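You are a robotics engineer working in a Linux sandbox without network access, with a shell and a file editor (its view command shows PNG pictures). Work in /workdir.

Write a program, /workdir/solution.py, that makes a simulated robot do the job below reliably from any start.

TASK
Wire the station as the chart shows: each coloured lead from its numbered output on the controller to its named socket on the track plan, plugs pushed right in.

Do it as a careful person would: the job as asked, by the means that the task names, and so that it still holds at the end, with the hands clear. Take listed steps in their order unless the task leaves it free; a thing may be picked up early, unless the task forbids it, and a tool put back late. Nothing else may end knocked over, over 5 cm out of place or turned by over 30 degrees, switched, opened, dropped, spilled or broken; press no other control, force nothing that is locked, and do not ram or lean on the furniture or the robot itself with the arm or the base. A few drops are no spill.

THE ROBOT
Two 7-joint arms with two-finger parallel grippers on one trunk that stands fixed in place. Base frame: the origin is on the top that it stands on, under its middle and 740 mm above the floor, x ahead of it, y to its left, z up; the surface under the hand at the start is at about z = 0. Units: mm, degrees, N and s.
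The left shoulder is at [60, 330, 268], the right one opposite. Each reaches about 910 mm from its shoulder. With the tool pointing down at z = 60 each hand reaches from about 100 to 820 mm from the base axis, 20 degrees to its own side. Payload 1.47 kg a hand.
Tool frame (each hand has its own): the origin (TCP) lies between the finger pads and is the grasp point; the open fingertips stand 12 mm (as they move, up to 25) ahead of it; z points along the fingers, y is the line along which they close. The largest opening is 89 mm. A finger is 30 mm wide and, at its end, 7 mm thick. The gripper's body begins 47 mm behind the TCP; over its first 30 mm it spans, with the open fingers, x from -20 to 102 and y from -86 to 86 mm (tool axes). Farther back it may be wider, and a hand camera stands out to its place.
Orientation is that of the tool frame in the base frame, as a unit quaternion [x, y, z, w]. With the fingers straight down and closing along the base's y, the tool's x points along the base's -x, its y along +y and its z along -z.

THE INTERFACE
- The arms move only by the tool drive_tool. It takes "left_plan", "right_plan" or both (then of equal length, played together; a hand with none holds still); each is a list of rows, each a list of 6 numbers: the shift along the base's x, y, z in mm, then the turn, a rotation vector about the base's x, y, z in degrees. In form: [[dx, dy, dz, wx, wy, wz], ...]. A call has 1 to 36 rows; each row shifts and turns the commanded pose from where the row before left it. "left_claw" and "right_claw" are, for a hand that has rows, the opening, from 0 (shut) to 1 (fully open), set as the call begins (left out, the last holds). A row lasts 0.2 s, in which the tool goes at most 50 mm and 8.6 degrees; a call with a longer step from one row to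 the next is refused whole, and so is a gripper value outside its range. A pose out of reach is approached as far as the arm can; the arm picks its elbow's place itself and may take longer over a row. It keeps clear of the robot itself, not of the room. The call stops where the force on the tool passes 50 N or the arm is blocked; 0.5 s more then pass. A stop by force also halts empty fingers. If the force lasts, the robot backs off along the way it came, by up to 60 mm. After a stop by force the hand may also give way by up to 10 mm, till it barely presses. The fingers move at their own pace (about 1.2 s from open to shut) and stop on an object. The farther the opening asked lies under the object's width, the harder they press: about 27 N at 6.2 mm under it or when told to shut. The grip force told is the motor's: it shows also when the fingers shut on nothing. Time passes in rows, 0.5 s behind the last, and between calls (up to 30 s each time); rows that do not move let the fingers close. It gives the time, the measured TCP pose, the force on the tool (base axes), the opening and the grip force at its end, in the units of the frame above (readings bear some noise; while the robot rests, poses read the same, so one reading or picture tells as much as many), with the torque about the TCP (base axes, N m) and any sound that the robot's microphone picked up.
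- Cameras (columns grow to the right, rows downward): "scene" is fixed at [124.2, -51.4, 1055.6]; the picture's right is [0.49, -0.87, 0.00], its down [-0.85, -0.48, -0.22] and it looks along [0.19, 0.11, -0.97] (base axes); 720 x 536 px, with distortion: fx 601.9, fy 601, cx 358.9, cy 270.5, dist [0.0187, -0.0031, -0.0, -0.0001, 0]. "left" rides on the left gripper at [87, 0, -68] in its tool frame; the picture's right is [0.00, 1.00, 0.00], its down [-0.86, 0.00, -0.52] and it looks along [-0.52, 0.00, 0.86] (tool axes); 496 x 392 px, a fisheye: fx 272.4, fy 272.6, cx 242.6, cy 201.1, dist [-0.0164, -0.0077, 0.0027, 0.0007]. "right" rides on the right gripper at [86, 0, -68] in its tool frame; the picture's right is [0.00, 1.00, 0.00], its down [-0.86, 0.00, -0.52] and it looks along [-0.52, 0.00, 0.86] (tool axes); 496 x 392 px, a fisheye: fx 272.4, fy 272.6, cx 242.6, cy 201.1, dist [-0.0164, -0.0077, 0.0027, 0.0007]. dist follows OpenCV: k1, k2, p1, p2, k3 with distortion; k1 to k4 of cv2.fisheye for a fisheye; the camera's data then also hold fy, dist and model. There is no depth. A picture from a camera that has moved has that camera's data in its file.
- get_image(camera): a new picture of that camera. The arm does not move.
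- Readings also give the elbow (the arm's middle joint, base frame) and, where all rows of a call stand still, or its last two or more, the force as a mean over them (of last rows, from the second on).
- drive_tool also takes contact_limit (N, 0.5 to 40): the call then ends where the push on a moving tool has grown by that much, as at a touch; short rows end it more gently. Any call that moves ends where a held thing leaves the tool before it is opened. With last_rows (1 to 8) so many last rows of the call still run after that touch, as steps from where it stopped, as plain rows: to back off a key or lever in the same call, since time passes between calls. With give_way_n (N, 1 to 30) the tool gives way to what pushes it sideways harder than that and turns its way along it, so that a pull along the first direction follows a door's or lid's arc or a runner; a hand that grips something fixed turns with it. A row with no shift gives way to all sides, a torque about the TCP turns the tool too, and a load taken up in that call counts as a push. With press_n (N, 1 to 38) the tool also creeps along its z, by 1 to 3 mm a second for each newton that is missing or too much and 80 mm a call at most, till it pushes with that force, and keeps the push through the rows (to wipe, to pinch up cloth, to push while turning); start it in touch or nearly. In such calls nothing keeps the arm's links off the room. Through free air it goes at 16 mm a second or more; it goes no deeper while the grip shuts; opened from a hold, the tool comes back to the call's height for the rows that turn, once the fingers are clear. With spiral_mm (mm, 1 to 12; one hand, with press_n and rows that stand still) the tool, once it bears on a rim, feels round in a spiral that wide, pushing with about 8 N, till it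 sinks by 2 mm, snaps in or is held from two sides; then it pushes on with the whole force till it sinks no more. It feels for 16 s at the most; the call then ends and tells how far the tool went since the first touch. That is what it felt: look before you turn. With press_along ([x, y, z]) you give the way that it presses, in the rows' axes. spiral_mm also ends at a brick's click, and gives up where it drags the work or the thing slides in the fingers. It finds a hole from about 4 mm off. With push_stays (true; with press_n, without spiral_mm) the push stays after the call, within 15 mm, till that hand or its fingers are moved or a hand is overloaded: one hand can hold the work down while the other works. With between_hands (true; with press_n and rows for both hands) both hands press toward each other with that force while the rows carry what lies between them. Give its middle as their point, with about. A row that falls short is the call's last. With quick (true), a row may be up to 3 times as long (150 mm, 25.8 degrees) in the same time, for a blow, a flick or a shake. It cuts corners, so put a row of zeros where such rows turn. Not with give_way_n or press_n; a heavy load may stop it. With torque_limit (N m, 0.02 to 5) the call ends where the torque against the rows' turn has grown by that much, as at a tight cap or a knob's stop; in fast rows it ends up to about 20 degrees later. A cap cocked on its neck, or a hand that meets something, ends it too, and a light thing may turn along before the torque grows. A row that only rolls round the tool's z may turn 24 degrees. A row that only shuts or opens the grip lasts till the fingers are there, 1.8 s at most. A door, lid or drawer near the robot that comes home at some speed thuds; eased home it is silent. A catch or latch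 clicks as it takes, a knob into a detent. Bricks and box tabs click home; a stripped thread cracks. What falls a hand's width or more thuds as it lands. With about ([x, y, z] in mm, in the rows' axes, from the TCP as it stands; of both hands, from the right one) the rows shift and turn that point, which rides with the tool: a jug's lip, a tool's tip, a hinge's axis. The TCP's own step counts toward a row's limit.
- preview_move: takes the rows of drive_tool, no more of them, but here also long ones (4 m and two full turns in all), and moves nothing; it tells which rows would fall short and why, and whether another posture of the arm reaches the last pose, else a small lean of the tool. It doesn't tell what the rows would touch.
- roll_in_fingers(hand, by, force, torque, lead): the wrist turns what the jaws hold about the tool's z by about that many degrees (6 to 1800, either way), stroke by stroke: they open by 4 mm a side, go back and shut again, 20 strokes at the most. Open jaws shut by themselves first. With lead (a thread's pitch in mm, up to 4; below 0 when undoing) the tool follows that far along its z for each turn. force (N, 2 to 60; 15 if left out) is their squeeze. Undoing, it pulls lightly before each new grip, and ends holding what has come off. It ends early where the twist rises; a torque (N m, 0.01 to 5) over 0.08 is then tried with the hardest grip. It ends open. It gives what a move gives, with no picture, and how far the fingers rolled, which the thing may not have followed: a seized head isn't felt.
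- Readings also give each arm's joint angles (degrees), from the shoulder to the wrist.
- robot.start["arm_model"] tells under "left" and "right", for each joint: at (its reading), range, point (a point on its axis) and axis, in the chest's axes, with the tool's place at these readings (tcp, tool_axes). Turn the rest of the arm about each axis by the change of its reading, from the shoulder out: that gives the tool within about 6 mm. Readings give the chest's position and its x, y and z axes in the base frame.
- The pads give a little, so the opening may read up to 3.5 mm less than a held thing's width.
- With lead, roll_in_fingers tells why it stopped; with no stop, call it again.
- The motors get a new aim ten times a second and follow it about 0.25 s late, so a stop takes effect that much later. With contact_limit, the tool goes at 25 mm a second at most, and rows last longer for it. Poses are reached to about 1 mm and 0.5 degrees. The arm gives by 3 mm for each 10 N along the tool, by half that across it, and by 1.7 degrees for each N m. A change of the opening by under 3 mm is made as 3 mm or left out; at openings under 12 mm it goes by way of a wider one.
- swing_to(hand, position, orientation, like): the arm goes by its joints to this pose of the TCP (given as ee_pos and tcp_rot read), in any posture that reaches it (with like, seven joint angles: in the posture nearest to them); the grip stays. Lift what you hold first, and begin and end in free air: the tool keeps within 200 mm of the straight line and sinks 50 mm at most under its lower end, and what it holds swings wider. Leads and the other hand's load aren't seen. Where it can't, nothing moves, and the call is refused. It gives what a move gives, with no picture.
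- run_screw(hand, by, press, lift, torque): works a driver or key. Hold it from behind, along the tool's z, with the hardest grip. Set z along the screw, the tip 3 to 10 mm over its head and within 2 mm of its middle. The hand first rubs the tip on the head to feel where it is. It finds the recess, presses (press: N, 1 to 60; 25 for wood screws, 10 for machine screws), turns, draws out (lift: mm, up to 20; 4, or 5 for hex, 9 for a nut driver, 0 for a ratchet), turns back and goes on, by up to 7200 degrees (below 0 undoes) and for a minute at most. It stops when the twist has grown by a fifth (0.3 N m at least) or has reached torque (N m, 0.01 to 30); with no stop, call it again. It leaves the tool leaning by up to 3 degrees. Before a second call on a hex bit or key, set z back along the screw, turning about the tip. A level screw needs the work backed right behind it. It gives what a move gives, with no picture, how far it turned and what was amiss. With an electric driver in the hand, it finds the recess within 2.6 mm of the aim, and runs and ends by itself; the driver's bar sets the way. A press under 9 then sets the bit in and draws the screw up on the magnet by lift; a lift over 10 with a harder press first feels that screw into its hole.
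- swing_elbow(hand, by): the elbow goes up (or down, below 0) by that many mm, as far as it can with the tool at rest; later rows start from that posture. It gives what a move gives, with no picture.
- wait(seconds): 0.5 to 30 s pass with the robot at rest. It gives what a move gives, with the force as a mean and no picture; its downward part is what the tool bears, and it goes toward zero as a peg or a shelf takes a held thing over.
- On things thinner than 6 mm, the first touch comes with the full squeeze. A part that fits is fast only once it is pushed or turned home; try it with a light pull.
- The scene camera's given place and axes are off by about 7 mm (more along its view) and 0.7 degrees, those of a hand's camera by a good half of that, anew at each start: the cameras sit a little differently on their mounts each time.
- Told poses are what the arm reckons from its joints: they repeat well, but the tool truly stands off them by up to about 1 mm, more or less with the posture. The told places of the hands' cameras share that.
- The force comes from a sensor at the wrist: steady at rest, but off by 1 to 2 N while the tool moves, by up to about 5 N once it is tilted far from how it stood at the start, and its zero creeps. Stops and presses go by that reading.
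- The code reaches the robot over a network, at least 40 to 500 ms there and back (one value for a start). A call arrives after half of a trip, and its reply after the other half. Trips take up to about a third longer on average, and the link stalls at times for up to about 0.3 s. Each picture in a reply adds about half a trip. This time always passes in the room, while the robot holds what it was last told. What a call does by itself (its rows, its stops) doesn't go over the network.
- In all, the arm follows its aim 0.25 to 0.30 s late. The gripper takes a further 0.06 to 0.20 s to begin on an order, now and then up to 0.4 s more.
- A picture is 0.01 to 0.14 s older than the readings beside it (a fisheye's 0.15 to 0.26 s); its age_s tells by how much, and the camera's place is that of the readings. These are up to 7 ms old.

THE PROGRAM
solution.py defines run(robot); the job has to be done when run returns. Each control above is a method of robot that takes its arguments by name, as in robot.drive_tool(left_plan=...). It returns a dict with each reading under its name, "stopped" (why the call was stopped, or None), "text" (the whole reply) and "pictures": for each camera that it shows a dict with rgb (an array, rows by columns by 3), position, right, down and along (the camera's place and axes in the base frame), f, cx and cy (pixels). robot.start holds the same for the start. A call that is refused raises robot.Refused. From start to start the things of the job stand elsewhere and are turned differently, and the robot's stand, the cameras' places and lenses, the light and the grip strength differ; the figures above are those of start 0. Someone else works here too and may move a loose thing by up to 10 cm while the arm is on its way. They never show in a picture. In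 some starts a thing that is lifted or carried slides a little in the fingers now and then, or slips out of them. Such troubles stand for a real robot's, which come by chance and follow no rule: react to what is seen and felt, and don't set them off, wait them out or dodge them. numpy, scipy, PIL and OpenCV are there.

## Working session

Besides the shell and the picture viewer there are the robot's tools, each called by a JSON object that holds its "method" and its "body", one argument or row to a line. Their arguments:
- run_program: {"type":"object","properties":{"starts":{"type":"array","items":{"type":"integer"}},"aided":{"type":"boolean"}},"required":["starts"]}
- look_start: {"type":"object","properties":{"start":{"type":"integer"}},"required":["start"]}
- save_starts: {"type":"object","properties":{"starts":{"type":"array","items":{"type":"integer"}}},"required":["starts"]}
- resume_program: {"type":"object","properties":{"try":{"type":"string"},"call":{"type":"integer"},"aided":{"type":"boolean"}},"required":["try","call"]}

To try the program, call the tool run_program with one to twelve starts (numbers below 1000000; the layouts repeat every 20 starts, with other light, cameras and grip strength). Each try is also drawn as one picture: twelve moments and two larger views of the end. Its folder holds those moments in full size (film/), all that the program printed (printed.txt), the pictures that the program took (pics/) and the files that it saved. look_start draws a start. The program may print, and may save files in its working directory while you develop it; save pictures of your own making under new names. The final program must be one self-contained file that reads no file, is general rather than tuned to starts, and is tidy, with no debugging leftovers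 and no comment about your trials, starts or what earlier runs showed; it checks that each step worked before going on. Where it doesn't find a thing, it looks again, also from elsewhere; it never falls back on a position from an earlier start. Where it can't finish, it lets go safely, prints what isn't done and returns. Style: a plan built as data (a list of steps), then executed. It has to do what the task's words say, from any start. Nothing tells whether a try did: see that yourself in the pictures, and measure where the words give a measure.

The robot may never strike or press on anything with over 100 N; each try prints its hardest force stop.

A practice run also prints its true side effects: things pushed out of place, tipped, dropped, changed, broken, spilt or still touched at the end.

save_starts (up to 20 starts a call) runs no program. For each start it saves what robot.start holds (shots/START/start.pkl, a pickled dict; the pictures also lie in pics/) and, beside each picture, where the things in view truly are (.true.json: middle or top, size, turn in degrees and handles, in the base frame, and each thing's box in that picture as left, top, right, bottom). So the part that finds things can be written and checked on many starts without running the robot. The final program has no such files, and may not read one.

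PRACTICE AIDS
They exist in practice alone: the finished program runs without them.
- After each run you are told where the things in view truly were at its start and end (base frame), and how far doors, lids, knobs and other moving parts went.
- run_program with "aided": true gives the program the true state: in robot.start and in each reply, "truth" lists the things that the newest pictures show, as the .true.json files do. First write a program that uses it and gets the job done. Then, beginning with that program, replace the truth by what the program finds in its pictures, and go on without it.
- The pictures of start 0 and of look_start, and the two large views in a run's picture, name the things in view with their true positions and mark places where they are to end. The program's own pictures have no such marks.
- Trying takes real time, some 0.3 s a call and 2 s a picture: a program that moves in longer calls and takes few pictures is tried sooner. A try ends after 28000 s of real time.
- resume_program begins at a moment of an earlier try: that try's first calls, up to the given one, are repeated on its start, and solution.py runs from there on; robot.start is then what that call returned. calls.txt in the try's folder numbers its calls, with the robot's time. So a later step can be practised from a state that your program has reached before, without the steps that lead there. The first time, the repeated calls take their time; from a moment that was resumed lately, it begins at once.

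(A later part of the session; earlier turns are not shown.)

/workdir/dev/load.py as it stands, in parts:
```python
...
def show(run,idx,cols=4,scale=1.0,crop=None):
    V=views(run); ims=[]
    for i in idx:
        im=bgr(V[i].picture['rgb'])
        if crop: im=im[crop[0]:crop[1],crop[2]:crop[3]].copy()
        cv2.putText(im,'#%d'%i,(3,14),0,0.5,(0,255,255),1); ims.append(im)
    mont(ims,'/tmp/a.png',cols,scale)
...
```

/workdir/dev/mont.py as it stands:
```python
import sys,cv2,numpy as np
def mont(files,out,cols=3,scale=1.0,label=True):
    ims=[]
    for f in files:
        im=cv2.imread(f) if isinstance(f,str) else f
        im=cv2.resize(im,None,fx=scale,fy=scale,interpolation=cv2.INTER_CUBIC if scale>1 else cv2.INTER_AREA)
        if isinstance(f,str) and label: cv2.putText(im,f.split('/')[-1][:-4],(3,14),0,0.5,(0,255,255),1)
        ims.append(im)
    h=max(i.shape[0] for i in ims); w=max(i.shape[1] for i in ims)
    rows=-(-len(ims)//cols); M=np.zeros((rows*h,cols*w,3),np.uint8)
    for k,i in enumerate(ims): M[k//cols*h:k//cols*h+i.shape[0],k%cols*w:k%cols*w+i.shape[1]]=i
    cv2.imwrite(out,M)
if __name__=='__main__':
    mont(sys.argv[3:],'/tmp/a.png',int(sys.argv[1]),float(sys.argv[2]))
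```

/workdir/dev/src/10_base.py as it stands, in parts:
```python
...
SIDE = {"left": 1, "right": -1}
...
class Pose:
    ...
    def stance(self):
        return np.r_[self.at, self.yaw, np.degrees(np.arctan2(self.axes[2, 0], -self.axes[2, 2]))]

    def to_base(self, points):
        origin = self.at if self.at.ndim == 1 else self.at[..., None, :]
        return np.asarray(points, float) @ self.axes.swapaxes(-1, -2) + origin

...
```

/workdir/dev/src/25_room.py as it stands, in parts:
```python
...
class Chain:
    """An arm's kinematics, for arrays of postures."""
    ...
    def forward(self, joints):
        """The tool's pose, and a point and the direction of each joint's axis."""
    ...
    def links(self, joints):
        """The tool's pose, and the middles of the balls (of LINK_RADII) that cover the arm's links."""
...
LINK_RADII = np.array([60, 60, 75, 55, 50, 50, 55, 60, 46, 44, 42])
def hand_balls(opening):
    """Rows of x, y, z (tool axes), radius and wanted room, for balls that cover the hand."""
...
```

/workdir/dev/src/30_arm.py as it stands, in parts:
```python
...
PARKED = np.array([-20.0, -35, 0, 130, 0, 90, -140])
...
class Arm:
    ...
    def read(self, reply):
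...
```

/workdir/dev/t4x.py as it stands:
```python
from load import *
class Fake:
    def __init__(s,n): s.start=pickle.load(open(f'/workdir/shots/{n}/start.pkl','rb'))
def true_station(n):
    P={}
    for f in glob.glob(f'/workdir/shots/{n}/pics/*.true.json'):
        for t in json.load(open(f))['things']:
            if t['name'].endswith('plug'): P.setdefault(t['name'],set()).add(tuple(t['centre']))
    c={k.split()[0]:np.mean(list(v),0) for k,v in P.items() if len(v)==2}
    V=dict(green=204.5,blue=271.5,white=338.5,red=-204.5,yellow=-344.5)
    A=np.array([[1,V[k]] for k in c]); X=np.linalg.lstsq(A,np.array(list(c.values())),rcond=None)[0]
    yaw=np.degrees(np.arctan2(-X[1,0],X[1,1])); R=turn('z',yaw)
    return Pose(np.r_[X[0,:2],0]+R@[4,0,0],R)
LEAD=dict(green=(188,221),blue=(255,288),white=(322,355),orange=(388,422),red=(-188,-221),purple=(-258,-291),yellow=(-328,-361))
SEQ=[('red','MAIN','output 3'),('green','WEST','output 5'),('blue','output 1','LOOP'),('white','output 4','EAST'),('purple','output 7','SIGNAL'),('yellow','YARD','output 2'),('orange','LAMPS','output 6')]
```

```bash
cd /workdir/dev && cat load.py; awk '/^== yellow YARD/,/^== yellow output/' ../runs/016_start24/trace.txt | cut -c1-155 | grep -v swing | head -50; grep seated ../runs/016_start24/trace.txt | grep EAST; ls ../runs/016_start24 ../runs/016_start24/film
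```

```text
import glob,pickle,time,json,re,sys
for _f in sorted(glob.glob('/workdir/dev/src/*.py')): exec(compile(open(_f).read(),_f,'exec'))
from mont import mont
def note(*a): print(*a)
np.set_printoptions(precision=2,suppress=True,linewidth=170)
def entries(run):
    f=open(glob.glob(f'/workdir/runs/{run}/log.pkl')[0],'rb'); L=[]
    while True:
        try: e=pickle.load(f)
        except Exception: return L
        L+=e if isinstance(e,list) else [e]
def views(run):
    L=entries(run); out=[]
    for e in L:
        v=View(e['picture'],Pose(e['at'],e['axes']),e['opening'],e['mount'],e.get('grey',np.full(3,100.))); v.hand=e['hand']; v.mount=e['mount']; v.station=None if e['station'] is None else Pose(*e['station']); v.joints=e.get('joints')
        out.append(v)
    return out
def bgr(a): return np.clip(a,0,255).astype(np.uint8)[:,:,::-1].copy()
def show(run,idx,cols=4,scale=1.0,crop=None):
    V=views(run); ims=[]
    for i in idx:
        im=bgr(V[i].picture['rgb'])
        if crop: im=im[crop[0]:crop[1],crop[2]:crop[3]].copy()
        cv2.putText(im,'#%d'%i,(3,14),0,0.5,(0,255,255),1); ims.append(im)
    mont(ims,'/tmp/a.png',cols,scale)
def overlay(v,S,k=2):
    im=cv2.resize(bgr(v.picture['rgb']*1.3),None,fx=k,fy=k,interpolation=cv2.INTER_CUBIC)
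    def poly(P,c): cv2.polylines(im,[((v.project(S.to_base(P))+0.5)*k*8-4).astype(np.int32)],True,c,1,cv2.LINE_AA,3)
    a=np.linspace(0,6.28,16)
    for p in SOCKETS.values(): poly(np.array(p)+3.3*np.c_[np.cos(a),np.sin(a),0*a],(0,255,255))
    for lo,hi in (CONTROLLER,TRACK_PLAN,BOARD):
        c=np.array([[lo[0],lo[1],hi[2]],[hi[0],lo[1],hi[2]],[hi[0],hi[1],hi[2]],[lo[0],hi[1],hi[2]]])
        poly(np.vstack([np.linspace(c[i],c[(i+1)%4],30) for i in range(4)]),(255,0,255))
    return im
== yellow YARD
   .432 r look #88
   .435 r look #89
  plug? yellow 2 [  -6.3 -328.4   18.5] yaw -0.3 pitch -2.4  1.00 0.85
  plug? yellow 2 [  -6.2 -361.3   18.6] yaw -0.3 pitch -1.8  0.92 0.85
r 0.11 s35 k0 | r 0.19 s30 k0 | r 0.35 s42 k0 | r 0.36 s25 k0
   .438 t735 r n=3  at 301.6 -367.3 94.2 err -0.3 -0.0 -0.4/0.2 F -0.2 -0.9 1.9 op 45.2 J [106, -65, -100, 122, -38, 113, -140] 
   .440 r look #90
  close look [ 1.4 -0.9  0. ] -0.3 0.85
   .441 t738 r n=1  at 303.2 -368.5 83.9 err -0.1 -0.3 -0.7/0.3 F -0.5 -1.2 1.9 op 22.1 J [107, -66, -101, 122, -40, 112, -140] 
   .442 t740 r n=4 {'contact_limit': 5} at 303.0 -368.4 52.7 err -0.3 -0.2 -0.9/0.3 F -0.5 -1.0 1.9 op 22.1 J [108, -68, -105, 122, -43, 110, -140] 
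   .443 t741 r n=2  at 303.8 -368.1 53.8 err 0.2 -0.1 -0.7/0.3 F -0.3 -1.1 1.9 op 22.1 J [108, -68, -105, 122, -43, 110, -140] 
   .444 t743 r n=10 {'contact_limit': 3.5} at 303.6 -368.4 38.6 err 0.3 -0.2 2.0/0.3 F -0.5 -1.3 2.7 op 22.1 J [109, -70, -107, 121, -44, 109, -140] stoppe
  down to [ 0.3 -0.2 -1. ] touched 0.1
   .445 t745 r n=1  at 303.5 -368.4 38.5 err -0.1 0.0 -0.1/0.0 F -0.6 -1.1 2.1 op 12.0 J [109, -70, -107, 121, -44, 109, -140] 
   .447 r look #91
  carry yaw 4 cost 0.00
   .448 t763 r n=34 {'contact_limit': 15} at 435.0 -116.2 154.8 err 1.2 -1.0 -0.2/0.5 F -2.0 -0.9 -0.9 op 12.0 J [108, -45, -70, 150, -91, 56, -86] 
   .450 r look #92
  socket [1.7 2.7 0. ]
   .451 t768 r n=11 {'contact_limit': 8} at 436.4 -115.1 85.7 err 1.8 -1.3 -0.1/0.6 F -1.9 -0.8 -0.7 op 12.0 J [120, -42, -88, 150, -105, 52, -74] 
   .452 t768 r n=2  at 434.9 -113.4 85.8 err 2.2 -0.8 -0.1/0.6 F -2.1 -0.9 -0.7 op 12.0 J [121, -42, -88, 150, -105, 52, -74] 
  hop (0, 0)
   .454 r look #93
   .455 t771 r n=19 {'contact_limit': 3.5} at 434.5 -113.5 81.5 err 1.8 -0.9 24.7/0.6 F -2.3 -1.2 -0.3 op 12.0 J [122, -42, -89, 150, -106, 52, -73] stoppe
    push 3.5 short 10.7 [-0.   0.4] 
   .456 t773 r n=16 {'contact_limit': 9} at 434.4 -113.3 81.4 err -0.1 0.2 24.6/0.4 F -2.0 -1.0 -0.1 op 12.0 J [122, -42, -89, 150, -106, 52, -73] stopped 
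    push 9 short 10.6 [-0.1  0.6] 
   .457 t774 r n=16 {'contact_limit': 16} at 434.7 -113.4 80.9 err 0.3 -0.1 24.1/0.5 F -2.1 -0.8 -0.6 op 12.0 J [122, -42, -89, 150, -106, 52, -72] stopped
    push 16 short 10.1 [0.2 0.4] 
   .459 r look #94
   .460 t777 r n=2  at 433.9 -113.7 86.2 err -0.8 -0.3 0.4/0.5 F -2.1 -0.7 -1.0 op 12.5 J [121, -41, -88, 150, -104, 51, -73] 
   .461 t778 r n=1 {'contact_limit': 8} at 431.8 -114.6 86.1 err -0.3 -0.6 0.3/0.2 F -2.4 -0.8 -0.9 op 12.5 J [120, -41, -87, 151, -104, 51, -73] 
   .462 t778 r n=2  at 432.0 -113.6 86.1 err -0.3 -0.2 0.6/0.2 F -2.0 -0.6 -0.9 op 12.5 J [120, -41, -87, 151, -104, 51, -73] 
  hop (-2.5, 0)
   .463 t780 r n=18 {'contact_limit': 3.5} at 432.9 -113.8 80.4 err 0.6 -0.4 23.6/0.1 F -2.1 -1.1 0.1 op 12.5 J [122, -41, -89, 150, -106, 51, -72] stopped
    push 3.5 short 9.6 [-1.7  0.1] 
   .464 t782 r n=15 {'contact_limit': 9} at 433.3 -114.0 77.2 err 0.4 -0.2 20.4/0.4 F -1.9 -0.6 0.3 op 12.5 J [123, -41, -90, 150, -106, 51, -72] stopped i
    push 9 short 6.4 [-1.3 -0.1] 
   .465 t784 r n=13 {'contact_limit': 16} at 432.8 -114.4 72.2 err -0.5 -0.4 15.4/0.3 F -1.1 -2.0 0.7 op 12.0 J [123, -41, -92, 150, -108, 51, -71] stopped
    push 16 short 1.4 [-1.8 -0.4] SNAP
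   .466 t787 r n=10 {'contact_limit': 28} at 433.1 -114.4 71.4 err 0.3 0.0 14.6/0.6 F -0.4 -3.9 0.3 op 12.0 J [124, -40, -92, 150, -108, 51, -70] stopped i
    push 28 short 0.6 [-1.5 -0.5] SNAP
   .467 t788 r n=1  at 431.8 -113.8 71.5 err -1.3 0.6 0.1/1.0 F -2.1 -0.5 -0.6 op 22.9 J [123, -41, -92, 150, -107, 50, -71] 
   .468 t790 r n=5 {'contact_limit': 6} at 409.1 -115.8 103.3 err -0.9 -0.1 -0.7/1.0 F -1.4 -0.5 -0.8 op 23.1 J [113, -40, -78, 154, -100, 51, -74] 
   .469 t792 r n=6 {'contact_limit': 6} at 409.3 -115.3 131.4 err -0.7 0.4 -23.6/0.9 F -2.3 -1.2 -1.6 op 22.9 J [108, -43, -70, 154, -94, 54, -80] stopped 
   .471 r look #95
== yellow output 2
  seated? white EAST [0.99 1.   0.14 0.99]
../runs/016_start24:
calls.txt
film
film.png
log.pkl
pics
printed.txt
solution.py
trace.txt

../runs/016_start24/film:
00_0s.png
01_35s.png
02_74s.png
03_118s.png
04_175s.png
05_249s.png
06_322s.png
07_448s.png
08_623s.png
09_777s.png
10_916s.png
11_1044s.png
```

```bash
cd /workdir/dev && python3 -c "
exec(open('load.py').read())
show('016_start24',[87,92,93,95,96,97],3,1.0)
"; awk '/^== yellow output/,/^== orange LAMPS/' ../runs/016_start24/trace.txt | cut -c1-175 | head -8; grep -n "469 t792" ../runs/016_start24/trace.txt | cut -c120-
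```

```text
== yellow output 2
   .472 t796 r swing at 409.4 -381.6 145.4 J [57, -61, -62, 162, -83, 63, -98] off 4.2 
   .473 t797 r swing at 327.4 -391.6 141.4 J [55, -64, -68, 149, -43, 80, -100] off 2.3 
   .475 r look #96
   .476 t800 r swing at 364.2 -461.4 141.3 J [73, -68, -74, 134, -57, 99, -155] off 2.8 
   .478 r look #97
  plug? yellow 2 [  51.9 -295.3   16.6] yaw 41.4 pitch -7.8  0.95 0.79
   .479 t803 r swing at 368.3 -281.3 141.4 J [94, -60, -74, 138, -47, 88, -132] off 2.4 
8, -43, -70, 154, -94, 54, -80] stopped in row 5 (right hand): the force on the tool changed by as much as was asked; the 
```

View /tmp/a.png

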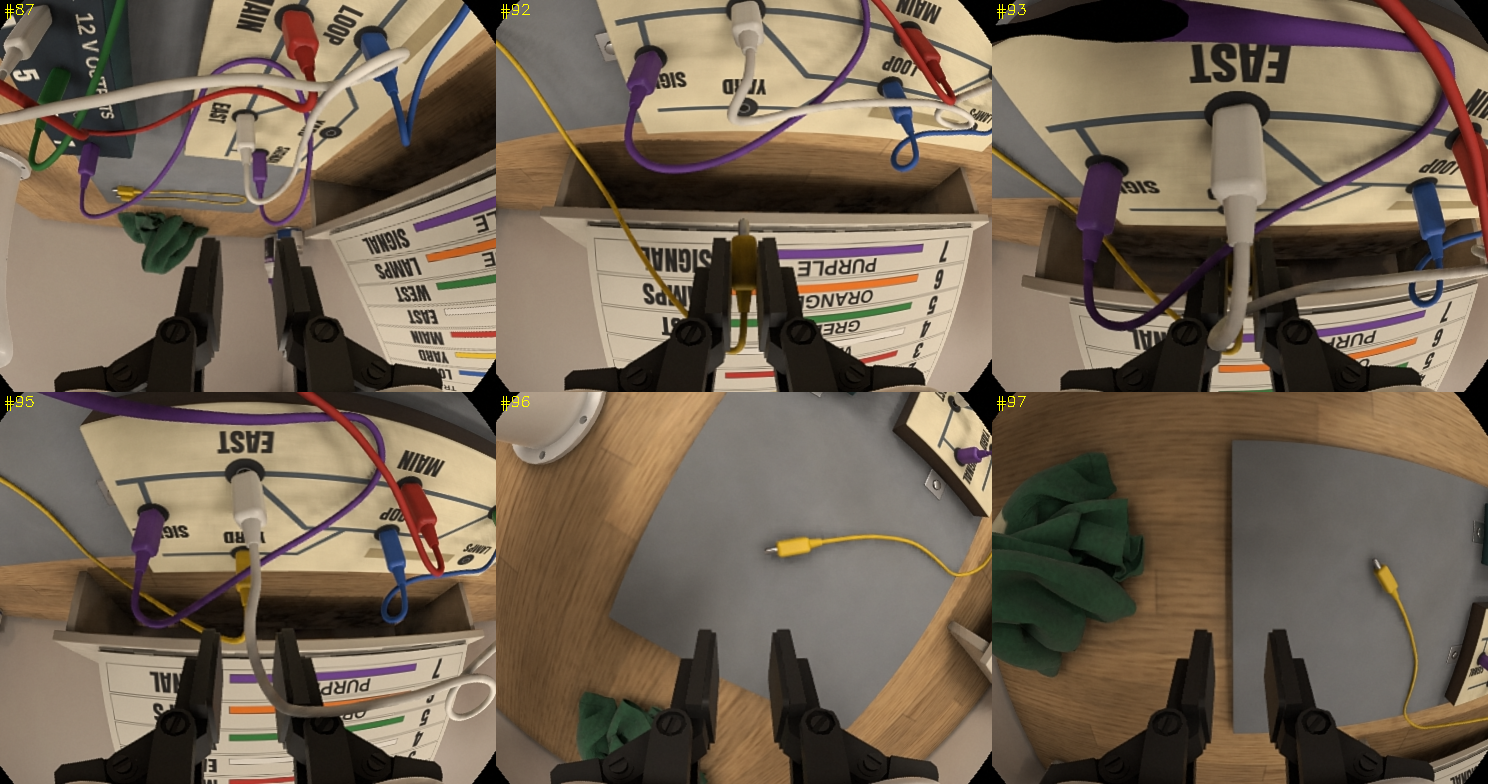

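```bash
cd /workdir/dev && python3 -c "
exec(open('load.py').read())
show('016_start24',[94,95],2,1.6)
"; cp /tmp/a.png /tmp/b.png; python3 -c "
import cv2
a=cv2.imread('/workdir/runs/016_start24/film/09_777s.png'); print(a.shape); cv2.imwrite('/tmp/c.png',a)"
```

```text
(400, 640, 3)
```

View /tmp/b.png

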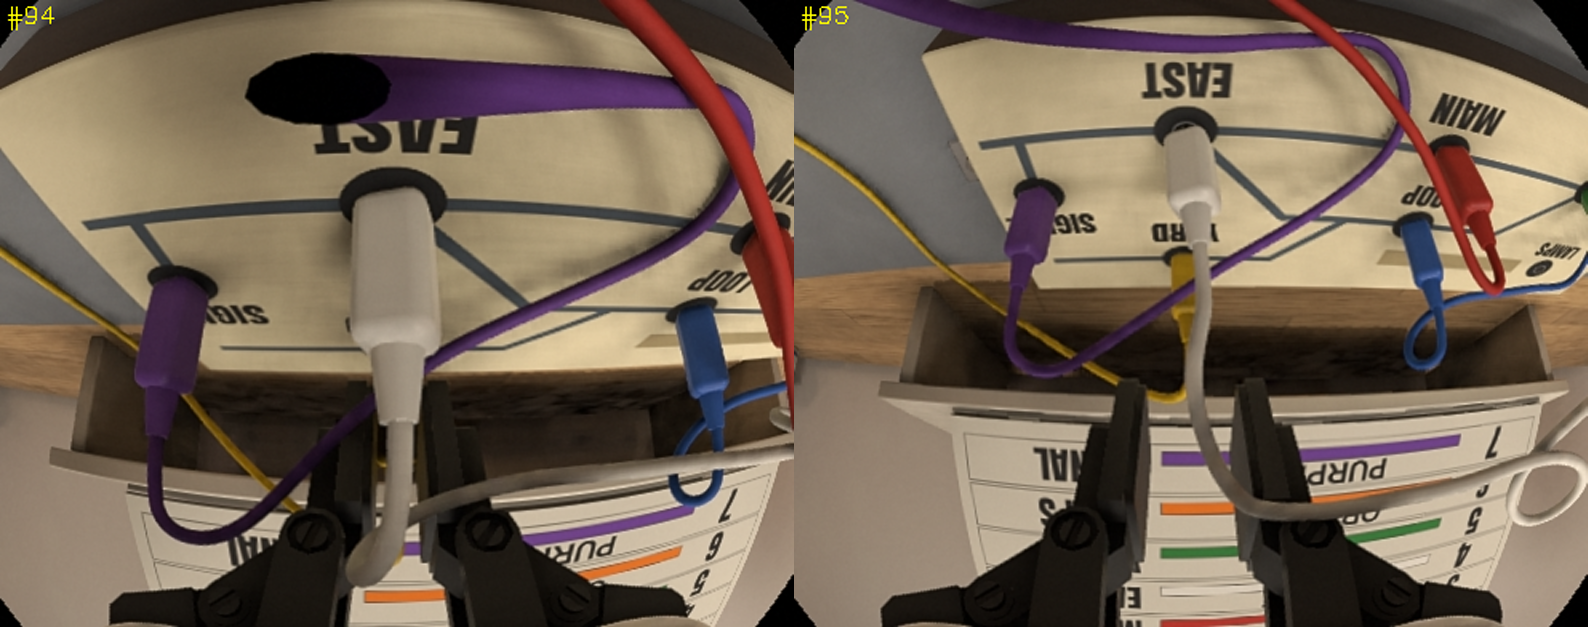

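View /tmp/c.png

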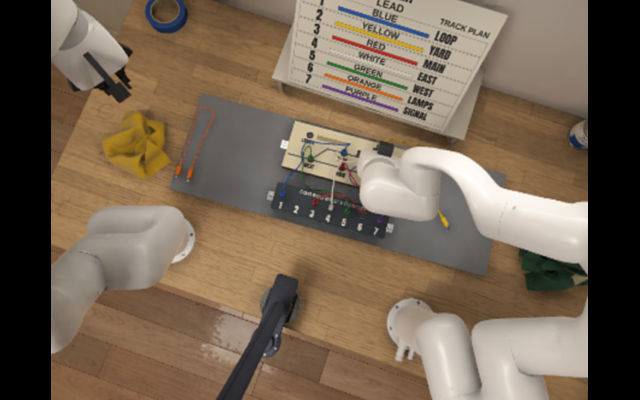

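```bash
cd /workdir/dev && for s in 20 21 24 26 28 33 34 38 39; do awk -v s=$s '/^==/{st=$2" "$3" "$4} /contact_limit.: 6/{n++; if ($0 ~ /stopped|short/) {print s, st, $4, $8,$9,$10, $12,$13,$14, ($0 ~ /fell short/ ? "SHORT":"stop")}} END{print s, "n=" n}' ../runs/016_start$s/trace.txt; done; awk '/^== white EAST/,/^== yellow YARD/' ../runs/016_start20/trace.txt | grep -v "swing\| n=" | cut -c1-100 | tr '\n' ';' | sed 's/   \.[0-9]* . look //g' | cut -c1-2500
```

```text
20 n=28
21 red MAIN  n=5 364.4 60.0 88.0 -0.7 -2.0 -11.1/1.1 SHORT
21 n=29
24 green WEST  n=5 336.7 85.2 88.9 -0.7 -1.9 -10.4/1.1 SHORT
24 blue LOOP  n=5 397.8 8.2 94.0 0.3 0.8 -12.1/1.3 SHORT
24 yellow YARD  n=6 409.3 -115.3 131.4 -0.7 0.4 -23.6/0.9 stop
24 n=30
26 purple SIGNAL  n=5 376.2 -105.5 95.0 -0.6 0.8 -10.6/0.9 SHORT
26 orange LAMPS  n=5 413.2 161.8 93.8 0.2 0.5 -12.6/1.3 SHORT
26 n=30
28 purple SIGNAL  n=5 360.9 -100.0 93.3 -0.3 1.1 -10.7/0.9 SHORT
28 n=29
33 green WEST  n=5 299.9 118.8 88.3 8.7 -9.0 -9.9/0.3 SHORT
33 green WEST  n=2 299.9 118.7 88.2 8.7 -9.1 -10.0/0.0 SHORT
33 n=37
34 green WEST  n=5 273.0 63.1 79.8 12.1 -13.0 -18.6/0.7 SHORT
34 green WEST  n=3 273.1 63.0 79.6 12.2 -13.1 -18.8/0.0 SHORT
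34 green WEST  n=9 270.2 65.7 96.6 9.3 -10.4 -58.4/0.5 SHORT
34 blue LOOP  n=5 316.7 -4.8 93.2 0.0 0.4 -12.3/1.3 SHORT
34 yellow output 2 n=5 162.2 0.8 108.9 2.2 4.5 -46.1/0.6 SHORT
34 n=34
38 green WEST  n=5 359.6 64.0 66.7 17.3 -20.0 -31.7/0.5 stop
38 n=29
39 green WEST  n=5 315.9 108.0 67.1 16.9 -18.5 -30.5/0.8 stop
39 n=33
== white EAST;#78;#79;  plug? white 1 [ -5.3 271.8  18. ] yaw 286.2 pitch -25.0  0.70 0.77;#80;#81;  plug? white 2 [ -6.4 273.1  16.8] yaw 287.0 pitch -3.4  0.67 0.59;#82;#83;  plug? white 1 [ -5.5 273.8  18. ] yaw 309.4 pitch 50.0  0.46 0.43;#84;#85;  plug? white 2 [ -6.1 272.7  17.6] yaw 286.7 pitch -0.9  0.84 0.70;#86;#87;  plug? white 2 [ -6.2 272.7  16.9] yaw 286.4 pitch -3.6  0.67 0.61;#88;#89;  plug? white 1 [ -6.8 274.5  18. ] yaw 279.9 pitch 0.0  0.57 0.53;#90;#91;  plug? white 1 [ -6.5 273.3  18. ] yaw 290.0 pitch 0.0  0.66 0.64;#92;#93;  plug? white 2 [23.  40.2 52.8] yaw 287.7 pitch 66.3  0.57 0.47;  plug? white 1 [-22.3 -42.6  54. ] yaw -9.9 pitch 75.0  0.51 0.53;  plug? white 1 [121.8 143.4  44. ] yaw 160.7 pitch 0.0  0.47 0.53;  plug? white 2 [32.7 39.5 92.1] yaw 59.1 pitch -8.0  0.46 0.42;  plug? white 2 [137.3  51.2  43.1] yaw 130.4 pitch 8.0  0.46 0.43;#94;#95;#96;#97;  plug? white 2 [146.9 -53.   36.9] yaw 224.6 pitch -0.1  0.56 0.46;  plug? white 2 [123.2 -62.   32.5] yaw 135.5 pitch 21.6  0.52 0.43;  plug? white 2 [ 186.2 -101.1   28.5] yaw 279.2 pitch -6.9  0.49 0.53;  plug? white 2 [ 192.4 -113.1   21.1] yaw 95.4 pitch 8.7  0.45 0.55;#98;#99;#100;#101;TROUBLE no loose white plug shows;== white EAST;#102;#103;  plug? white 1 [ -6.1 272.2  18. ] yaw 286.2 pitch 0.0  0.84 0.83;#104;#105;  plug? white 2 [ -6.1 272.8  17. ] yaw 287.3 pitch 4.1  0.64 0.55;  plug? white 2 [ 82.6 136.9  39.8] yaw 309.4 pitch 35.7  0.55 0.45;  plug? white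 1 [109.7 143.7  44. ] yaw 183.9 pitch 75.0  0.49 0.66;#106;#107;  plug? white 1 [ -5.5 271.3  18. ] yaw 283.1 pitch -25.0  0.72 0.80;#108;#109;  plug? white 2 [ -5.9 272.7  16.3] yaw 287.7 pitch 4.6  0.59 0.52;  plug? white 2 [ 83.1 135.8  38.1] yaw 310.3 pitch 35.4  0.49 0.47;  plug? white 2 [ 91.9 127.   54.9] yaw 139.5 pitch -36.7  0.48 0.48;  plug? white 1 [110.4 144.   44. ] yaw 186.6 pitch 75.0  0.48 0.64;#110;#111;  plug? white 2 [ -5.7 272.9  18. ] yaw 285.8 pitch -5.6  0.87 0.77;#112;#113;  plug? white 2 [ -6.1 272.5  15.6] yaw 287.6 pitch 4.2  0.50 0.36;  plug? white 1 [110.2 143.6  44. ] yaw 183.5 pitch 75.0  0.47 0.65;#114;#115;  plug? white 2 [-2.000e-01  2.852e+02  2.900e+00] yaw 259.8 pitch 25.8  0.61 0.54;#116;#117;  plug? white 1 [ -6.6 273.   18. ] yaw 288.5 pitch 0.0  0.55 0.61;#118;#119;  plug? white 1 [-24.2 -81.8  54. ] yaw 32.5 pitch 75.0  0.51 0.50;  plug? white 1 [ -7.  -40.3 110. ] yaw 353.9 pitch 75.0  0.50 0.31;  plug? white 2 [20.5 47.5 48.3] yaw 86.6 pitch -8.9  0.50 0.44;  plug
```

```bash
cd /workdir/dev && awk '/^== green WEST/,/^== green output/' ../runs/016_start34/trace.txt | tail -22 | cut -c1-330 | sed 's/joints allow a turn.*\]//' ; echo; awk '/^== red MAIN/,/^== red output/' ../runs/016_start21/trace.txt | tail -12 | cut -c1-230| sed 's/joints allow a turn.*\]//'
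```

```text
  socket [ 1.2 -0.5  0. ]
   .292 t604 r n=11 {'contact_limit': 8} at 279.8 55.4 85.6 err -0.8 -0.5 0.1/0.4 F -0.6 -0.1 -0.4 op 11.9 J [63, 24, 15, 115, -42, 74, -33] 
   .293 t605 r n=2  at 279.7 55.6 85.8 err -1.7 -0.9 0.5/0.5 F -0.4 0.0 -0.4 op 11.9 J [63, 24, 15, 115, -42, 74, -33] 
  hop (0, 0)
   .295 r look #55
   .296 t609 r n=18 {'contact_limit': 3.5} at 279.9 56.7 79.2 err -1.5 0.2 22.7/0.5 F -0.6 0.2 0.7 op 11.9 J [63, 25, 15, 114, -43, 74, -32] stopped in row 7 (right hand): the force on the tool changed by as much as was asked; the 
    push 3.5 short 8.7 [-1.   0.1] 
   .297 t611 r n=15 {'contact_limit': 9} at 279.8 56.6 76.4 err -0.1 -0.1 19.9/0.0 F -0.3 0.1 0.7 op 11.9 J [63, 26, 15, 114, -43, 74, -32] stopped in row 7 (right hand): the force on the tool changed by as much as was asked; the 
    push 9 short 5.9 [-1.  -0.1] 
   .298 t614 r n=13 {'contact_limit': 16} at 280.3 56.8 71.3 err 0.5 0.2 14.8/0.3 F 1.2 1.8 -0.5 op 11.9 J [63, 26, 15, 114, -43, 73, -32] stopped in row 10 (right hand): the force on the tool changed by as much as was asked; the
    push 16 short 0.8 [-0.8  0.4] SNAP
   .299 t617 r n=10 {'contact_limit': 28} at 280.1 57.1 68.9 err -0.2 0.3 12.4/0.6 F 1.6 1.6 -1.5 op 11.9 J [63, 27, 15, 114, -43, 74, -31] stopped in row 10 (right hand): the force on the tool changed by as much as was asked; the
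    push 28 short -1.6 [-1.2  0.5] SNAP
   .300 t618 r n=1  at 280.4 55.7 68.7 err 0.3 -1.4 -0.2/0.7 F -0.6 -0.1 -0.3 op 23.1 J [63, 27, 15, 114, -43, 73, -32] 
   .301 t620 r n=5 {'contact_limit': 6} at 273.0 63.1 79.8 err 12.1 -13.0 -18.6/0.7 F -0.4 -0.1 -0.2 op 23.1 J [64, 26, 16, 113, -42, 75, -32] the arm fell short
      text: right hand out of reach, approached as far as the arm can: row 3 (row 3: the arm would meet the other arm; short by 8.0 mm and 0.0 degrees) right 
   .302 t621 r n=3 {'contact_limit': 6} at 273.1 63.0 79.6 err 12.2 -13.1 -18.8/0.0 F -0.4 0.0 -0.3 op 23.1 J [64, 26, 16, 113, -42, 75, -32] the arm fell short
      text: right hand out of reach, approached as far as the arm can: row 1 (row 1: the arm would meet the other arm; short by 9.0 mm and 0.0 degrees) right 
   .303 t624 r n=9 {'contact_limit': 6} at 270.2 65.7 96.6 err 9.3 -10.4 -58.4/0.5 F -0.4 -0.2 -0.2 op 22.8 J [108, 27, -34, 114, -22, 67, -47] the arm fell short
      text: right hand out of reach, approached as far as the arm can: row 3 (row 3: the arm would meet the other arm; short by 9.0 mm and 0.0 degrees) right 
   .305 r look #56
== green output 5

   .144 t240 r n=13 {'contact_limit': 16} at 370.6 34.3 72.7 err 0.2 0.0 15.9/0.2 F 0.1 0.9 -7.7 op 12.0 J [95, 46, -42, 94, -1, 78, -48] stopped in row 8 (right hand): the force on the tool changed by as much as was asked; the 
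    push 16 short 1.9 [-0.3  0.5] SNAP
   .145 t242 r n=10 {'contact_limit': 28} at 371.2 35.5 69.8 err 0.6 1.2 13.0/0.8 F -8.6 -3.2 23.7 op 12.0 J [94, 47, -42, 93, -1, 79, -47] the arm fell short
      text: right 
    push 28 short -1.0 [-1.4  1.4] SNAP
   .146 t244 r n=1  at 371.2 35.4 70.1 err 0.0 -0.1 0.3/0.2 F -0.5 -0.4 -0.1 op 23.2 J [94, 47, -41, 93, -1, 79, -47] 
   .147 t246 r n=5 {'contact_limit': 6} at 364.4 60.0 88.0 err -0.7 -2.0 -11.1/1.1 F -0.2 -0.1 -0.9 op 23.2 J [94, 48, -40, 88, -1, 84, -47] the arm fell short
      text: right 
   .148 t248 r n=2 {'contact_limit': 6} at 366.1 62.1 100.0 err 1.0 0.1 0.9/0.2 F -0.4 0.0 -0.4 op 23.2 J [94, 47, -40, 87, -2, 85, -47] 
   .149 t250 r n=7 {'contact_limit': 6} at 365.7 61.6 155.9 err 0.6 -0.4 0.9/0.2 F -0.3 0.2 -0.1 op 23.2 J [95, 43, -43, 84, -3, 91, -49] 
   .151 r look #31
== red output 3
```

```bash
cd /workdir/dev && cat t20.py | head -40; grep -h "text: .*out of reach" ../runs/016_start*/trace.txt | sed 's/.*(row [0-9]*: //; s/; short.*//' | sort | uniq -c; grep -h "refuses" ../runs/016_start*/trace.txt | cut -c1-300; cat dry.py | head -70
```

```text
from load import *
for f in sorted(glob.glob('/workdir/runs/01[6-9]*/trace.txt')):
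    n=int(f.split('/')[-2][9:]); st=pickle.load(open(f'/workdir/shots/{n%20}/start.pkl','rb')); C={h[0]:Chain(st,h) for h in SIDE}; J={}
    for l in open(f):
        m=re.match(r'\s+\.\d+ t\d+ ([lr]) .*J (\[[^]]*\])',l)
        if not m: continue
        h=m[1]; J[h]=np.array(eval(m[2]),float); o='r' if h=='l' else 'l'
        if o not in J: continue
        tool,L=C[h].links(J[h]); _,P,_=C[o].forward(J[o]); LO=C[o].links(J[o])[1]
        col=C[o].points[0]; cam=tool.to_base([87,0,-68]); hb=hand_balls(12); B=tool.to_base(hb[:,:3])
        dcol=np.linalg.norm((B-col)[:,:2],axis=1)-hb[:,3]
        if 'fell short' in l or (dcol.min()<125 and 'contact_limit' in l and 'n=1 ' not in l and '15}' in l):
            print(n,h,'SHORT' if 'fell short' in l else 'ok   ',tool.stance.round(),'cam',cam.round(),'d col: cam %.0f tcp %.0f hand %.0f'%(np.linalg.norm((cam-col)[:2]),np.linalg.norm((tool.at-col)[:2]),dcol.min()),
              'links %.0f'%(np.linalg.norm(L[:,None]-LO,axis=-1)-LINK_RADII[:,None]-LINK_RADII).min(),'strain %.1f'%C[h].strain(J[h]),J[h].astype(int).tolist())
print(col,C['l'].low,C['l'].high)
      3 the arm is stretched
     30 the arm would meet the other arm
      1 the arm would meet the robot's body
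TROUBLE the right arm refuses a move: it found no way there; nothing moved
# kinematic dry run: python3 dry.py starts...
from load import *
from t4x import true_station
import load
G=sys.modules['load'].__dict__
OUT=[]
def _note(*a):
    s=' '.join(str(x) for x in a)
    if s.startswith(('==','TROUBLE','  carry','l ','r ')) or s=='': OUT.append(s)
G['note']=_note; G['peek']=lambda a: None
class Fake:
    Refused=RuntimeError
    def __init__(s,n): s.start=pickle.load(open(f'/workdir/shots/{n}/start.pkl','rb'))
def sw(self,j): self.joints=j; self.pose=self.aim=self.chain.forward(j)[0]; self.stopped=None
def dr(self,rows,opening=None,**o):
    if opening is not None: self.opening=max(opening,12)
    if o.get('contact_limit') in (3.5,9,16,28) and len(rows)>0 and self.opening==12:
        if o['contact_limit']==16: self.snapped=True
        return 'stop'
    for r in rows:
        self.aim=self.aim.stepped(r); self.joints,ok=self.chain.solve(self.joints,self.aim,4)
        if not ok: OUT.append('TROUBLE unreachable row')
    self.pose=self.aim
class FV:
    def within(s,f): return s
    def remounted(s,m): return s
Arm.swing=sw; Arm.drive=dr; Arm.look=lambda s: FV()
V0={'green':188,'blue':255,'white':322,'orange':386,'red':-188,'purple':-258,'yellow':-328}
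CH={"blue": ("output 1", "LOOP"), "yellow": ("output 2", "YARD"), "red": ("output 3", "MAIN"),"white": ("output 4", "EAST"), "green": ("output 5", "WEST"), "orange": ("output 6", "LAMPS"),"purple": ("output 7", "SIGNAL")}
def go(n):
    S=true_station(n); OUT.clear()
    G['find_station']=lambda v:S; G['calibrate']=lambda v,s:(np.zeros(6),S); G['board_grey']=lambda v,s:np.ones(3); G['read_chart']=lambda v,s:CH
    G['spot_socket']=lambda *a:None; G['shows_seated']=lambda *a:True; G['fit_plug']=lambda v,c,e,f:replace(e,score=1)
    def fp(views,colour,near,reach,count,known):
        v=V0[colour]; P=[Plug(np.array([-5,v+np.sign(v)*k,18.]),0,0,0.9) for k in (0,33)][2-count:]
        return [p for p in P if np.linalg.norm((p.centre-near)[:2])<reach]
    G['find_plugs']=fp
    t=time.time(); run(Fake(n))
    s=''
    for l in OUT:
        if l.startswith('=='): s+=' '+l[3:5]+':'
        elif l.startswith('TROUBLE'): s+='['+l[8:]+']'
        elif l.startswith('  carry'): s+='/'+l.split()[2]
        elif l: s+=''.join(l.split()[:2])[:4]
        else: s+='none'
    print(n,'%.0fs'%(time.time()-t),s)
for n in sys.argv[1:]: go(int(n))
```

```bash
cd /workdir/dev && cat > t21.py <<'E'
from load import *
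rows=[]
for f in sorted(glob.glob('/workdir/runs/01[6-9]*/trace.txt')):
    n=int(f.split('/')[-2][9:]); st=pickle.load(open(f'/workdir/shots/{n%20}/start.pkl','rb')); C={h[0]:Chain(st,h) for h in SIDE}; J={}
    Ls=open(f).read().split('\n')
    for i,l in enumerate(Ls):
        m=re.match(r'\s+\.\d+ t\d+ ([lr]) .*J (\[[^]]*\])',l)
        if not m: continue
        h=m[1]; J[h]=np.array(eval(m[2]),float); o='r' if h=='l' else 'l'
        if o not in J: continue
        why=Ls[i+1] if 'text:' in Ls[i+1] else ''
        rows.append((n,h,C[h],C[o],J[h].copy(),J[o].copy(),'other arm' in why,why))
last=None
def feats(c,co,j,jo):
    tool,L=c.links(j); _,P,_=co.forward(jo); LO=co.links(jo)[1]; Pm=c.forward(j)[1]
    own={'cam':tool.to_base([87,0,-68]),'tcp':tool.at,'body':tool.to_base([0,0,-85]),'fl':L[-1],'j7':L[-2],'j6':L[-3],'wr':L[7],'fa':L[5],'el':L[2]}
    sh=P[1]; col=co.points[0]
    seg=lambda p,a,b:np.linalg.norm(p-(a+(b-a)*np.clip((p-a)@(b-a)/((b-a)@(b-a)),0,1)))
    return {k:(seg(p,col*[1,1,0],sh),seg(p,sh,P[3]),np.linalg.norm(LO[2:]-p,axis=1).min()) for k,p in own.items()},own
if __name__=='__main__':
  for n,h,c,co,j,jo,bad,why in rows:
    if bad and (last is None or np.abs(j-last).max()>3):
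        last=j; F,own=feats(c,co,j,jo)
        print(n,h,c.forward(j)[0].stance.round().astype(int),' '.join('%s %d/%d'%(k,v[0],v[1]) for k,v in F.items() if k not in('fa','el','tcp')),'camz %d'%own['cam'][2], 'o',np.abs(jo-PARKED).max())
  A=np.array([[min(v[:2]) for v in feats(*r[2:6])[0].values()] for r in rows if not r[6]]); print(np.sort(A,0)[[0,3,10,30]].round())
  print(rows[0][2].points, [r[7][:150] for r in rows if 'body' in r[7] or 'stretch' in r[7]])
E
python3 t21.py
```

```text
23 r [212 197 158 -45  13] cam 133/136 body 222/223 fl 241/241 j7 262/261 j6 290/282 wr 310/298 camz 244 o 1.0
23 r [209 189 152 -40  16] cam 140/142 body 228/230 fl 249/249 j7 270/270 j6 298/293 wr 316/306 camz 241 o 1.0
33 r [307 117  91 -45 -42] cam 216/284 body 268/292 fl 222/230 j7 191/194 j6 160/160 wr 206/206 camz 82 o 1.0
33 r [213 210 155  -6  18] cam 147/148 body 217/219 fl 239/239 j7 261/261 j6 289/287 wr 310/303 camz 247 o 1.0
33 r [207 182 155 -29  16] cam 147/149 body 231/233 fl 252/252 j7 273/272 j6 300/295 wr 318/307 camz 243 o 1.0
33 r [209 186 156 -41  14] cam 140/142 body 228/230 fl 248/248 j7 269/268 j6 296/290 wr 319/308 camz 242 o 1.0
33 r [208 198 160 -39  17] cam 135/136 body 223/225 fl 247/247 j7 270/269 j6 299/293 wr 315/304 camz 250 o 1.0
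34 l [ 196 -197  158   53   26] cam 142/143 body 227/229 fl 259/259 j7 285/285 j6 318/313 wr 327/318 camz 257 o 1.0
34 l [ 180 -171  155   47   22] cam 143/144 body 230/232 fl 257/257 j7 282/280 j6 312/305 wr 333/322 camz 250 o 1.0
34 r [176  17 160 -58 -41] cam 226/253 body 279/283 fl 235/235 j7 212/206 j6 195/177 wr 269/234 camz 154 o 1.0
34 r [176   9 143 -59 -41] cam 234/268 body 286/293 fl 241/242 j7 214/212 j6 193/182 wr 261/240 camz 136 o 1.0
34 r [268  65  81 -44 -42] cam 227/299 body 280/306 fl 234/245 j7 205/208 j6 174/174 wr 236/234 camz 73 o 1.0
34 r [275  65  99 -46 -41] cam 231/290 body 285/304 fl 240/245 j7 210/211 j6 181/181 wr 238/235 camz 92 o 1.0
34 l [163   3 112  60 -42] cam 242/292 body 292/307 fl 247/251 j7 219/219 j6 192/187 wr 260/243 camz 103 o 1.0
39 l [ 210 -192  152    5   14] cam 155/158 body 220/223 fl 237/237 j7 255/255 j6 282/277 wr 308/298 camz 239 o 0.0
39 l [ 212 -201  158    2   15] cam 152/154 body 217/218 fl 235/235 j7 256/255 j6 283/279 wr 316/308 camz 246 o 0.0
[[122. 123. 173. 195. 181. 155. 198. 284. 399.]
 [127. 128. 177. 200. 188. 166. 210. 285. 403.]
 [138. 141. 184. 207. 196. 173. 216. 289. 407.]
 [148. 158. 208. 218. 207. 177. 230. 301. 431.]]
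[[ 59.87 330.02 268.  ]
 [ 59.87 330.02 268.  ]
 [ -4.86 397.6  545.7 ]
 [ 35.35 368.11 562.2 ]
 [315.04 155.93 568.7 ]
 [315.04 155.93 568.7 ]
 [375.26 109.55 471.7 ]] ["      text: right hand out of reach, approached as far as the arm can: row 27 (row 27: the arm would meet the robot's body; short by 7.0 mm and 4.0 de", '      text: left hand out of reach, approached as far as the arm can: row 4 (row 4: the arm is stretched; short by 4.0 mm and 0.0 degrees) left joints', '      text: left hand out of reach, approached as far as the arm can: row 1 (row 1: the arm is stretched; short by 4.0 mm and 0.0 degrees) left joints', '      text: left hand out of reach, approached as far as the arm can: row 2 (row 2: the arm is stretched; short by 8.0 mm and 0.0 degrees) left joints']
```

```bash
cd /workdir/dev && cat > t22.py <<'E'
from t21 import *
hb=hand_balls(12)
def clear(r,Lh,parts=None):
    n,h,c,co,j,jo,bad,why=r
    tool,L=c.links(j); _,P,S=co.forward(jo); sh=P[1]; ax=S[1]
    pts=np.vstack([L,tool.to_base(hb[:,:3])]); rad=np.r_[LINK_RADII,hb[:,3]]
    t=np.clip((pts-sh)@ax,min(Lh,0),max(Lh,0)); d=np.linalg.norm(pts-sh-t[:,None]*ax,axis=1)-rad
    return d.min(),d.argmin()
print([ (r[1],r[3].forward(r[5])[2][1].round(2)) for r in rows if r[6]][::8])
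bad=[r for r in rows if r[6]]; ok=[r for r in rows if not r[6] and np.abs(r[5]-PARKED).max()<10]
for sgn in (1,-1):
  for Lh in (0,40,60,80,100):
    f=lambda r:clear(r,Lh*sgn*(1 if r[1]=='r' else -1))
    b=np.array([f(r)[0] for r in bad]); o=np.sort([f(r)[0] for r in ok])
    print(sgn*Lh,'bad',np.percentile(b,[0,25,50,75,100]).round(),'ok',o[[0,2,5,10,20,40]].round())
E
python3 t22.py
```

```text
[('r', array([-0.33,  0.95,  0.  ])), ('l', array([0.33, 0.95, 0.  ])), ('r', array([-0.33,  0.95,  0.  ])), ('r', array([-0.33,  0.95,  0.  ]))]
0 bad [108. 121. 141. 150. 150.] ok [108. 110. 113. 123. 126. 137.]
40 bad [108. 121. 141. 150. 150.] ok [108. 110. 113. 123. 126. 137.]
60 bad [108. 121. 141. 150. 150.] ok [108. 110. 113. 123. 126. 137.]
80 bad [108. 121. 141. 150. 150.] ok [108. 110. 113. 123. 126. 137.]
100 bad [108. 121. 141. 150. 150.] ok [108. 110. 113. 123. 126. 137.]
0 bad [108. 121. 141. 150. 150.] ok [108. 110. 113. 123. 126. 137.]
-40 bad [ 75.  84. 102. 114. 114.] ok [ 80.  90.  93.  94.  99. 106.]
-60 bad [61. 70. 84. 98. 98.] ok [68. 78. 79. 84. 87. 93.]
-80 bad [47. 52. 66. 82. 82.] ok [59. 66. 66. 67. 73. 76.]
-100 bad [30. 38. 53. 68. 68.] ok [48. 49. 50. 53. 57. 60.]
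```

```bash
cd /workdir/dev && for s in 20 21 24 26 28 33 34 38 39; do awk -v s=$s '/^==/{st=substr($2,1,2) substr($NF,1,3)} /^  carry/{yaw=$3} /^[lr] [0-9]/{arm=$1 $3} /^  socket/{so=$0; gsub(/ +socket|[][]| 0\. *\]/,"",so)} /push 28.*SNAP/{o=$0; sub(/.*short/,"",o); gsub(/[][]|SNAP/,"",o); split(o,a," "); split(so,b," "); printf "%s:%.0f,%.0f,%.0f ", st, a[2],a[3],a[1]} END{print ""}' ../runs/016_start$s/trace.txt; done;  awk '/^== orange output/,/seated/' ../runs/016_start20/trace.txt | grep -v "swing\| n=" | cut -c1-100 | tr '\n' ';' | sed 's/   \.[0-9]* . look //g; s/  */ /g' | cut -c1-1500
```

```text
reMAI:-2,1,-1 re3:-1,-0,0 grWES:-1,1,-0 gr5:-1,1,0 bl1:-1,0,0 blLOO:-2,2,1 pu7:-2,1,-0 puSIG:-0,-0,2 wh4:-1,-0,0 whEAS:-2,1,0 yeYAR:-0,1,-0 ye2:-1,1,0 orLAM:-0,-0,1 or6:0,1,2 
grWES:-1,1,1 gr5:-1,1,-0 reMAI:-1,1,-1 re3:-1,-1,1 bl1:-2,-0,1 blLOO:-1,0,0 pu7:-2,1,1 puSIG:-0,-1,0 wh4:-0,-1,1 whEAS:-1,0,-2 yeYAR:-1,0,1 ye2:-0,-1,1 orLAM:0,0,1 or6:-2,0,0 
grWES:-3,1,-0 gr5:-2,0,0 reMAI:-1,0,-3 re3:-1,-1,1 bl1:-1,-1,1 blLOO:0,-0,1 pu7:-1,-0,0 puSIG:0,-0,1 wh4:-0,-0,-0 whEAS:-0,-0,-2 yeYAR:-2,-0,1 ye2:-1,-1,0 orLAM:-0,-0,1 or6:-3,-0,-0 
grWES:-1,-1,-3 gr5:-0,-0,1 reMAI:-1,1,1 re3:-1,-0,0 bl1:-1,-0,1 blLOO:-0,-0,1 pu7:-1,-1,1 puSIG:-0,-1,0 wh4:-1,-0,-0 whEAS:-0,0,-0 yeYAR:-0,1,1 ye2:-1,-1,1 orLAM:-1,-0,1 or6:-0,-0,2 
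reMAI:-0,-0,1 re3:-1,-0,0 grWES:-2,-0,-3 gr5:-0,-0,1 bl1:-1,-1,1 blLOO:0,0,1 pu7:-1,-0,1 puSIG:-1,-0,0 wh4:-1,-0,0 whEAS:-2,0,1 yeYAR:-0,0,-0 ye2:-1,-0,-0 orLAM:0,1,1 or6:-0,-0,2 
reMAI:0,-0,0 re3:-1,-0,1 grWES:-2,0,-2 gr5:-2,0,1 bl1:2,-0,-0 blLOO:0,0,1 pu7:-0,-1,1 puSIG:-1,-0,1 wh4:-1,0,-0 whEAS:-2,0,1 yeYAR:-1,1,0 ye2:-1,1,-0 orLAM:-0,-1,1 or6:-0,0,1 
reMAI:-0,0,0 grWES:-1,0,-2 gr5:-1,1,-1 bl1:-1,0,0 blLOO:-0,-0,0 pu7:-1,1,-0 puSIG:-2,2,1 wh4:-1,-0,1 whEAS:-1,1,-1 yeYAR:-1,1,2 ye2:-1,0,1 orLAM:-0,-1,1 or6:-0,0,-0 
reMAI:0,1,-1 re3:-1,-0,0 grWES:-2,1,-2 gr5:-1,1,1 bl1:-1,0,-0 blLOO:-1,1,1 pu7:-1,1,-1 puSIG:-0,-0,1 wh4:-1,-0,0 whEAS:-1,0,1 yeYAR:0,1,-0 ye2:0,0,-1 orLAM:0,-0,2 or6:-1,0,0 
reMAI:-1,0,0 re3:-1,0,0 grWES:-1,1,-2 gr5:-1,-0,0 bl1:-1,1,1 blLOO:-1,-0,1 pu7:-1,-0,0 puSIG:-0,-0,1 wh4:-1,-0,1 whEAS:-1,-0,-1 yeYAR:-0,0,0 ye2:-1,1,-0 orLAM:-0,0,1 or6:-2,-1,-3 
== orange output 6;#160;#161; plug? orange 2 [ 59.2 332.3 17.2] yaw 312.3 pitch -14.9 0.87 0.65;#162;#163; plug? orange 2 [ 57.8 333.9 17.2] yaw 313.2 pitch -3.6 0.97 0.75;l 0.09 s42 k0 | r 0.15 s42 k0 | r 0.16 s35 k0 | r 0.40 s30 k0;#164; close look [ 0.5 -1.2 0. ] -0.2 0.88; down to [ 0.3 0.3 -1.1] touched -0.1;#165; carry yaw -32 cost 0.01;#166; socket None; hop (0, 0);#167; push 3.5 short 12.9 [-0.2 0.1] ; push 9 short 11.8 [-0.3 -0.3] ; push 16 short 11.3 [ 0. -1.2] ;#168; hop (-2.5, 0); push 3.5 short 10.7 [-3.2 -0. ] ; push 9 short 10.6 [-3.6 -0.2] ; push 16 short 10.5 [-3.6 -0.4] ;#169; hop (2.5, 0); push 3.5 short 12.1 [ 2.7 -0.3] ; push 9 short 11.6 [ 2.6 -0.1] ; push 16 short 11.3 [2.2 0.2] ;#170; hop (-5, 0); push 3.5 short 10.6 [-4.9 -0.3] ; push 9 short 10.6 [-4.8 -0.7] ; push 16 short 10.4 [-4.9 -0.7] ;#171; hop (5, 0); push 3.5 short 11.4 [ 4.8 -0.7] ; push 9 short 10.5 [ 5.2 -0.7] ; push 16 short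 10.4 [ 4.9 -1. ] ;#172; hop (-1.2, 2.2); push 3.5 short 10.5 [-0.9 1.3] ; push 9 short 10.8 [-1.7 1.3] ; push 16 short 3.9 [-1.7 1.1] ; push 28 short 2.5 [0.3 0.7] SNAP;#173;#174;#175;#176;#177; seated? red MAIN [0. 1. 1. 1.];
```

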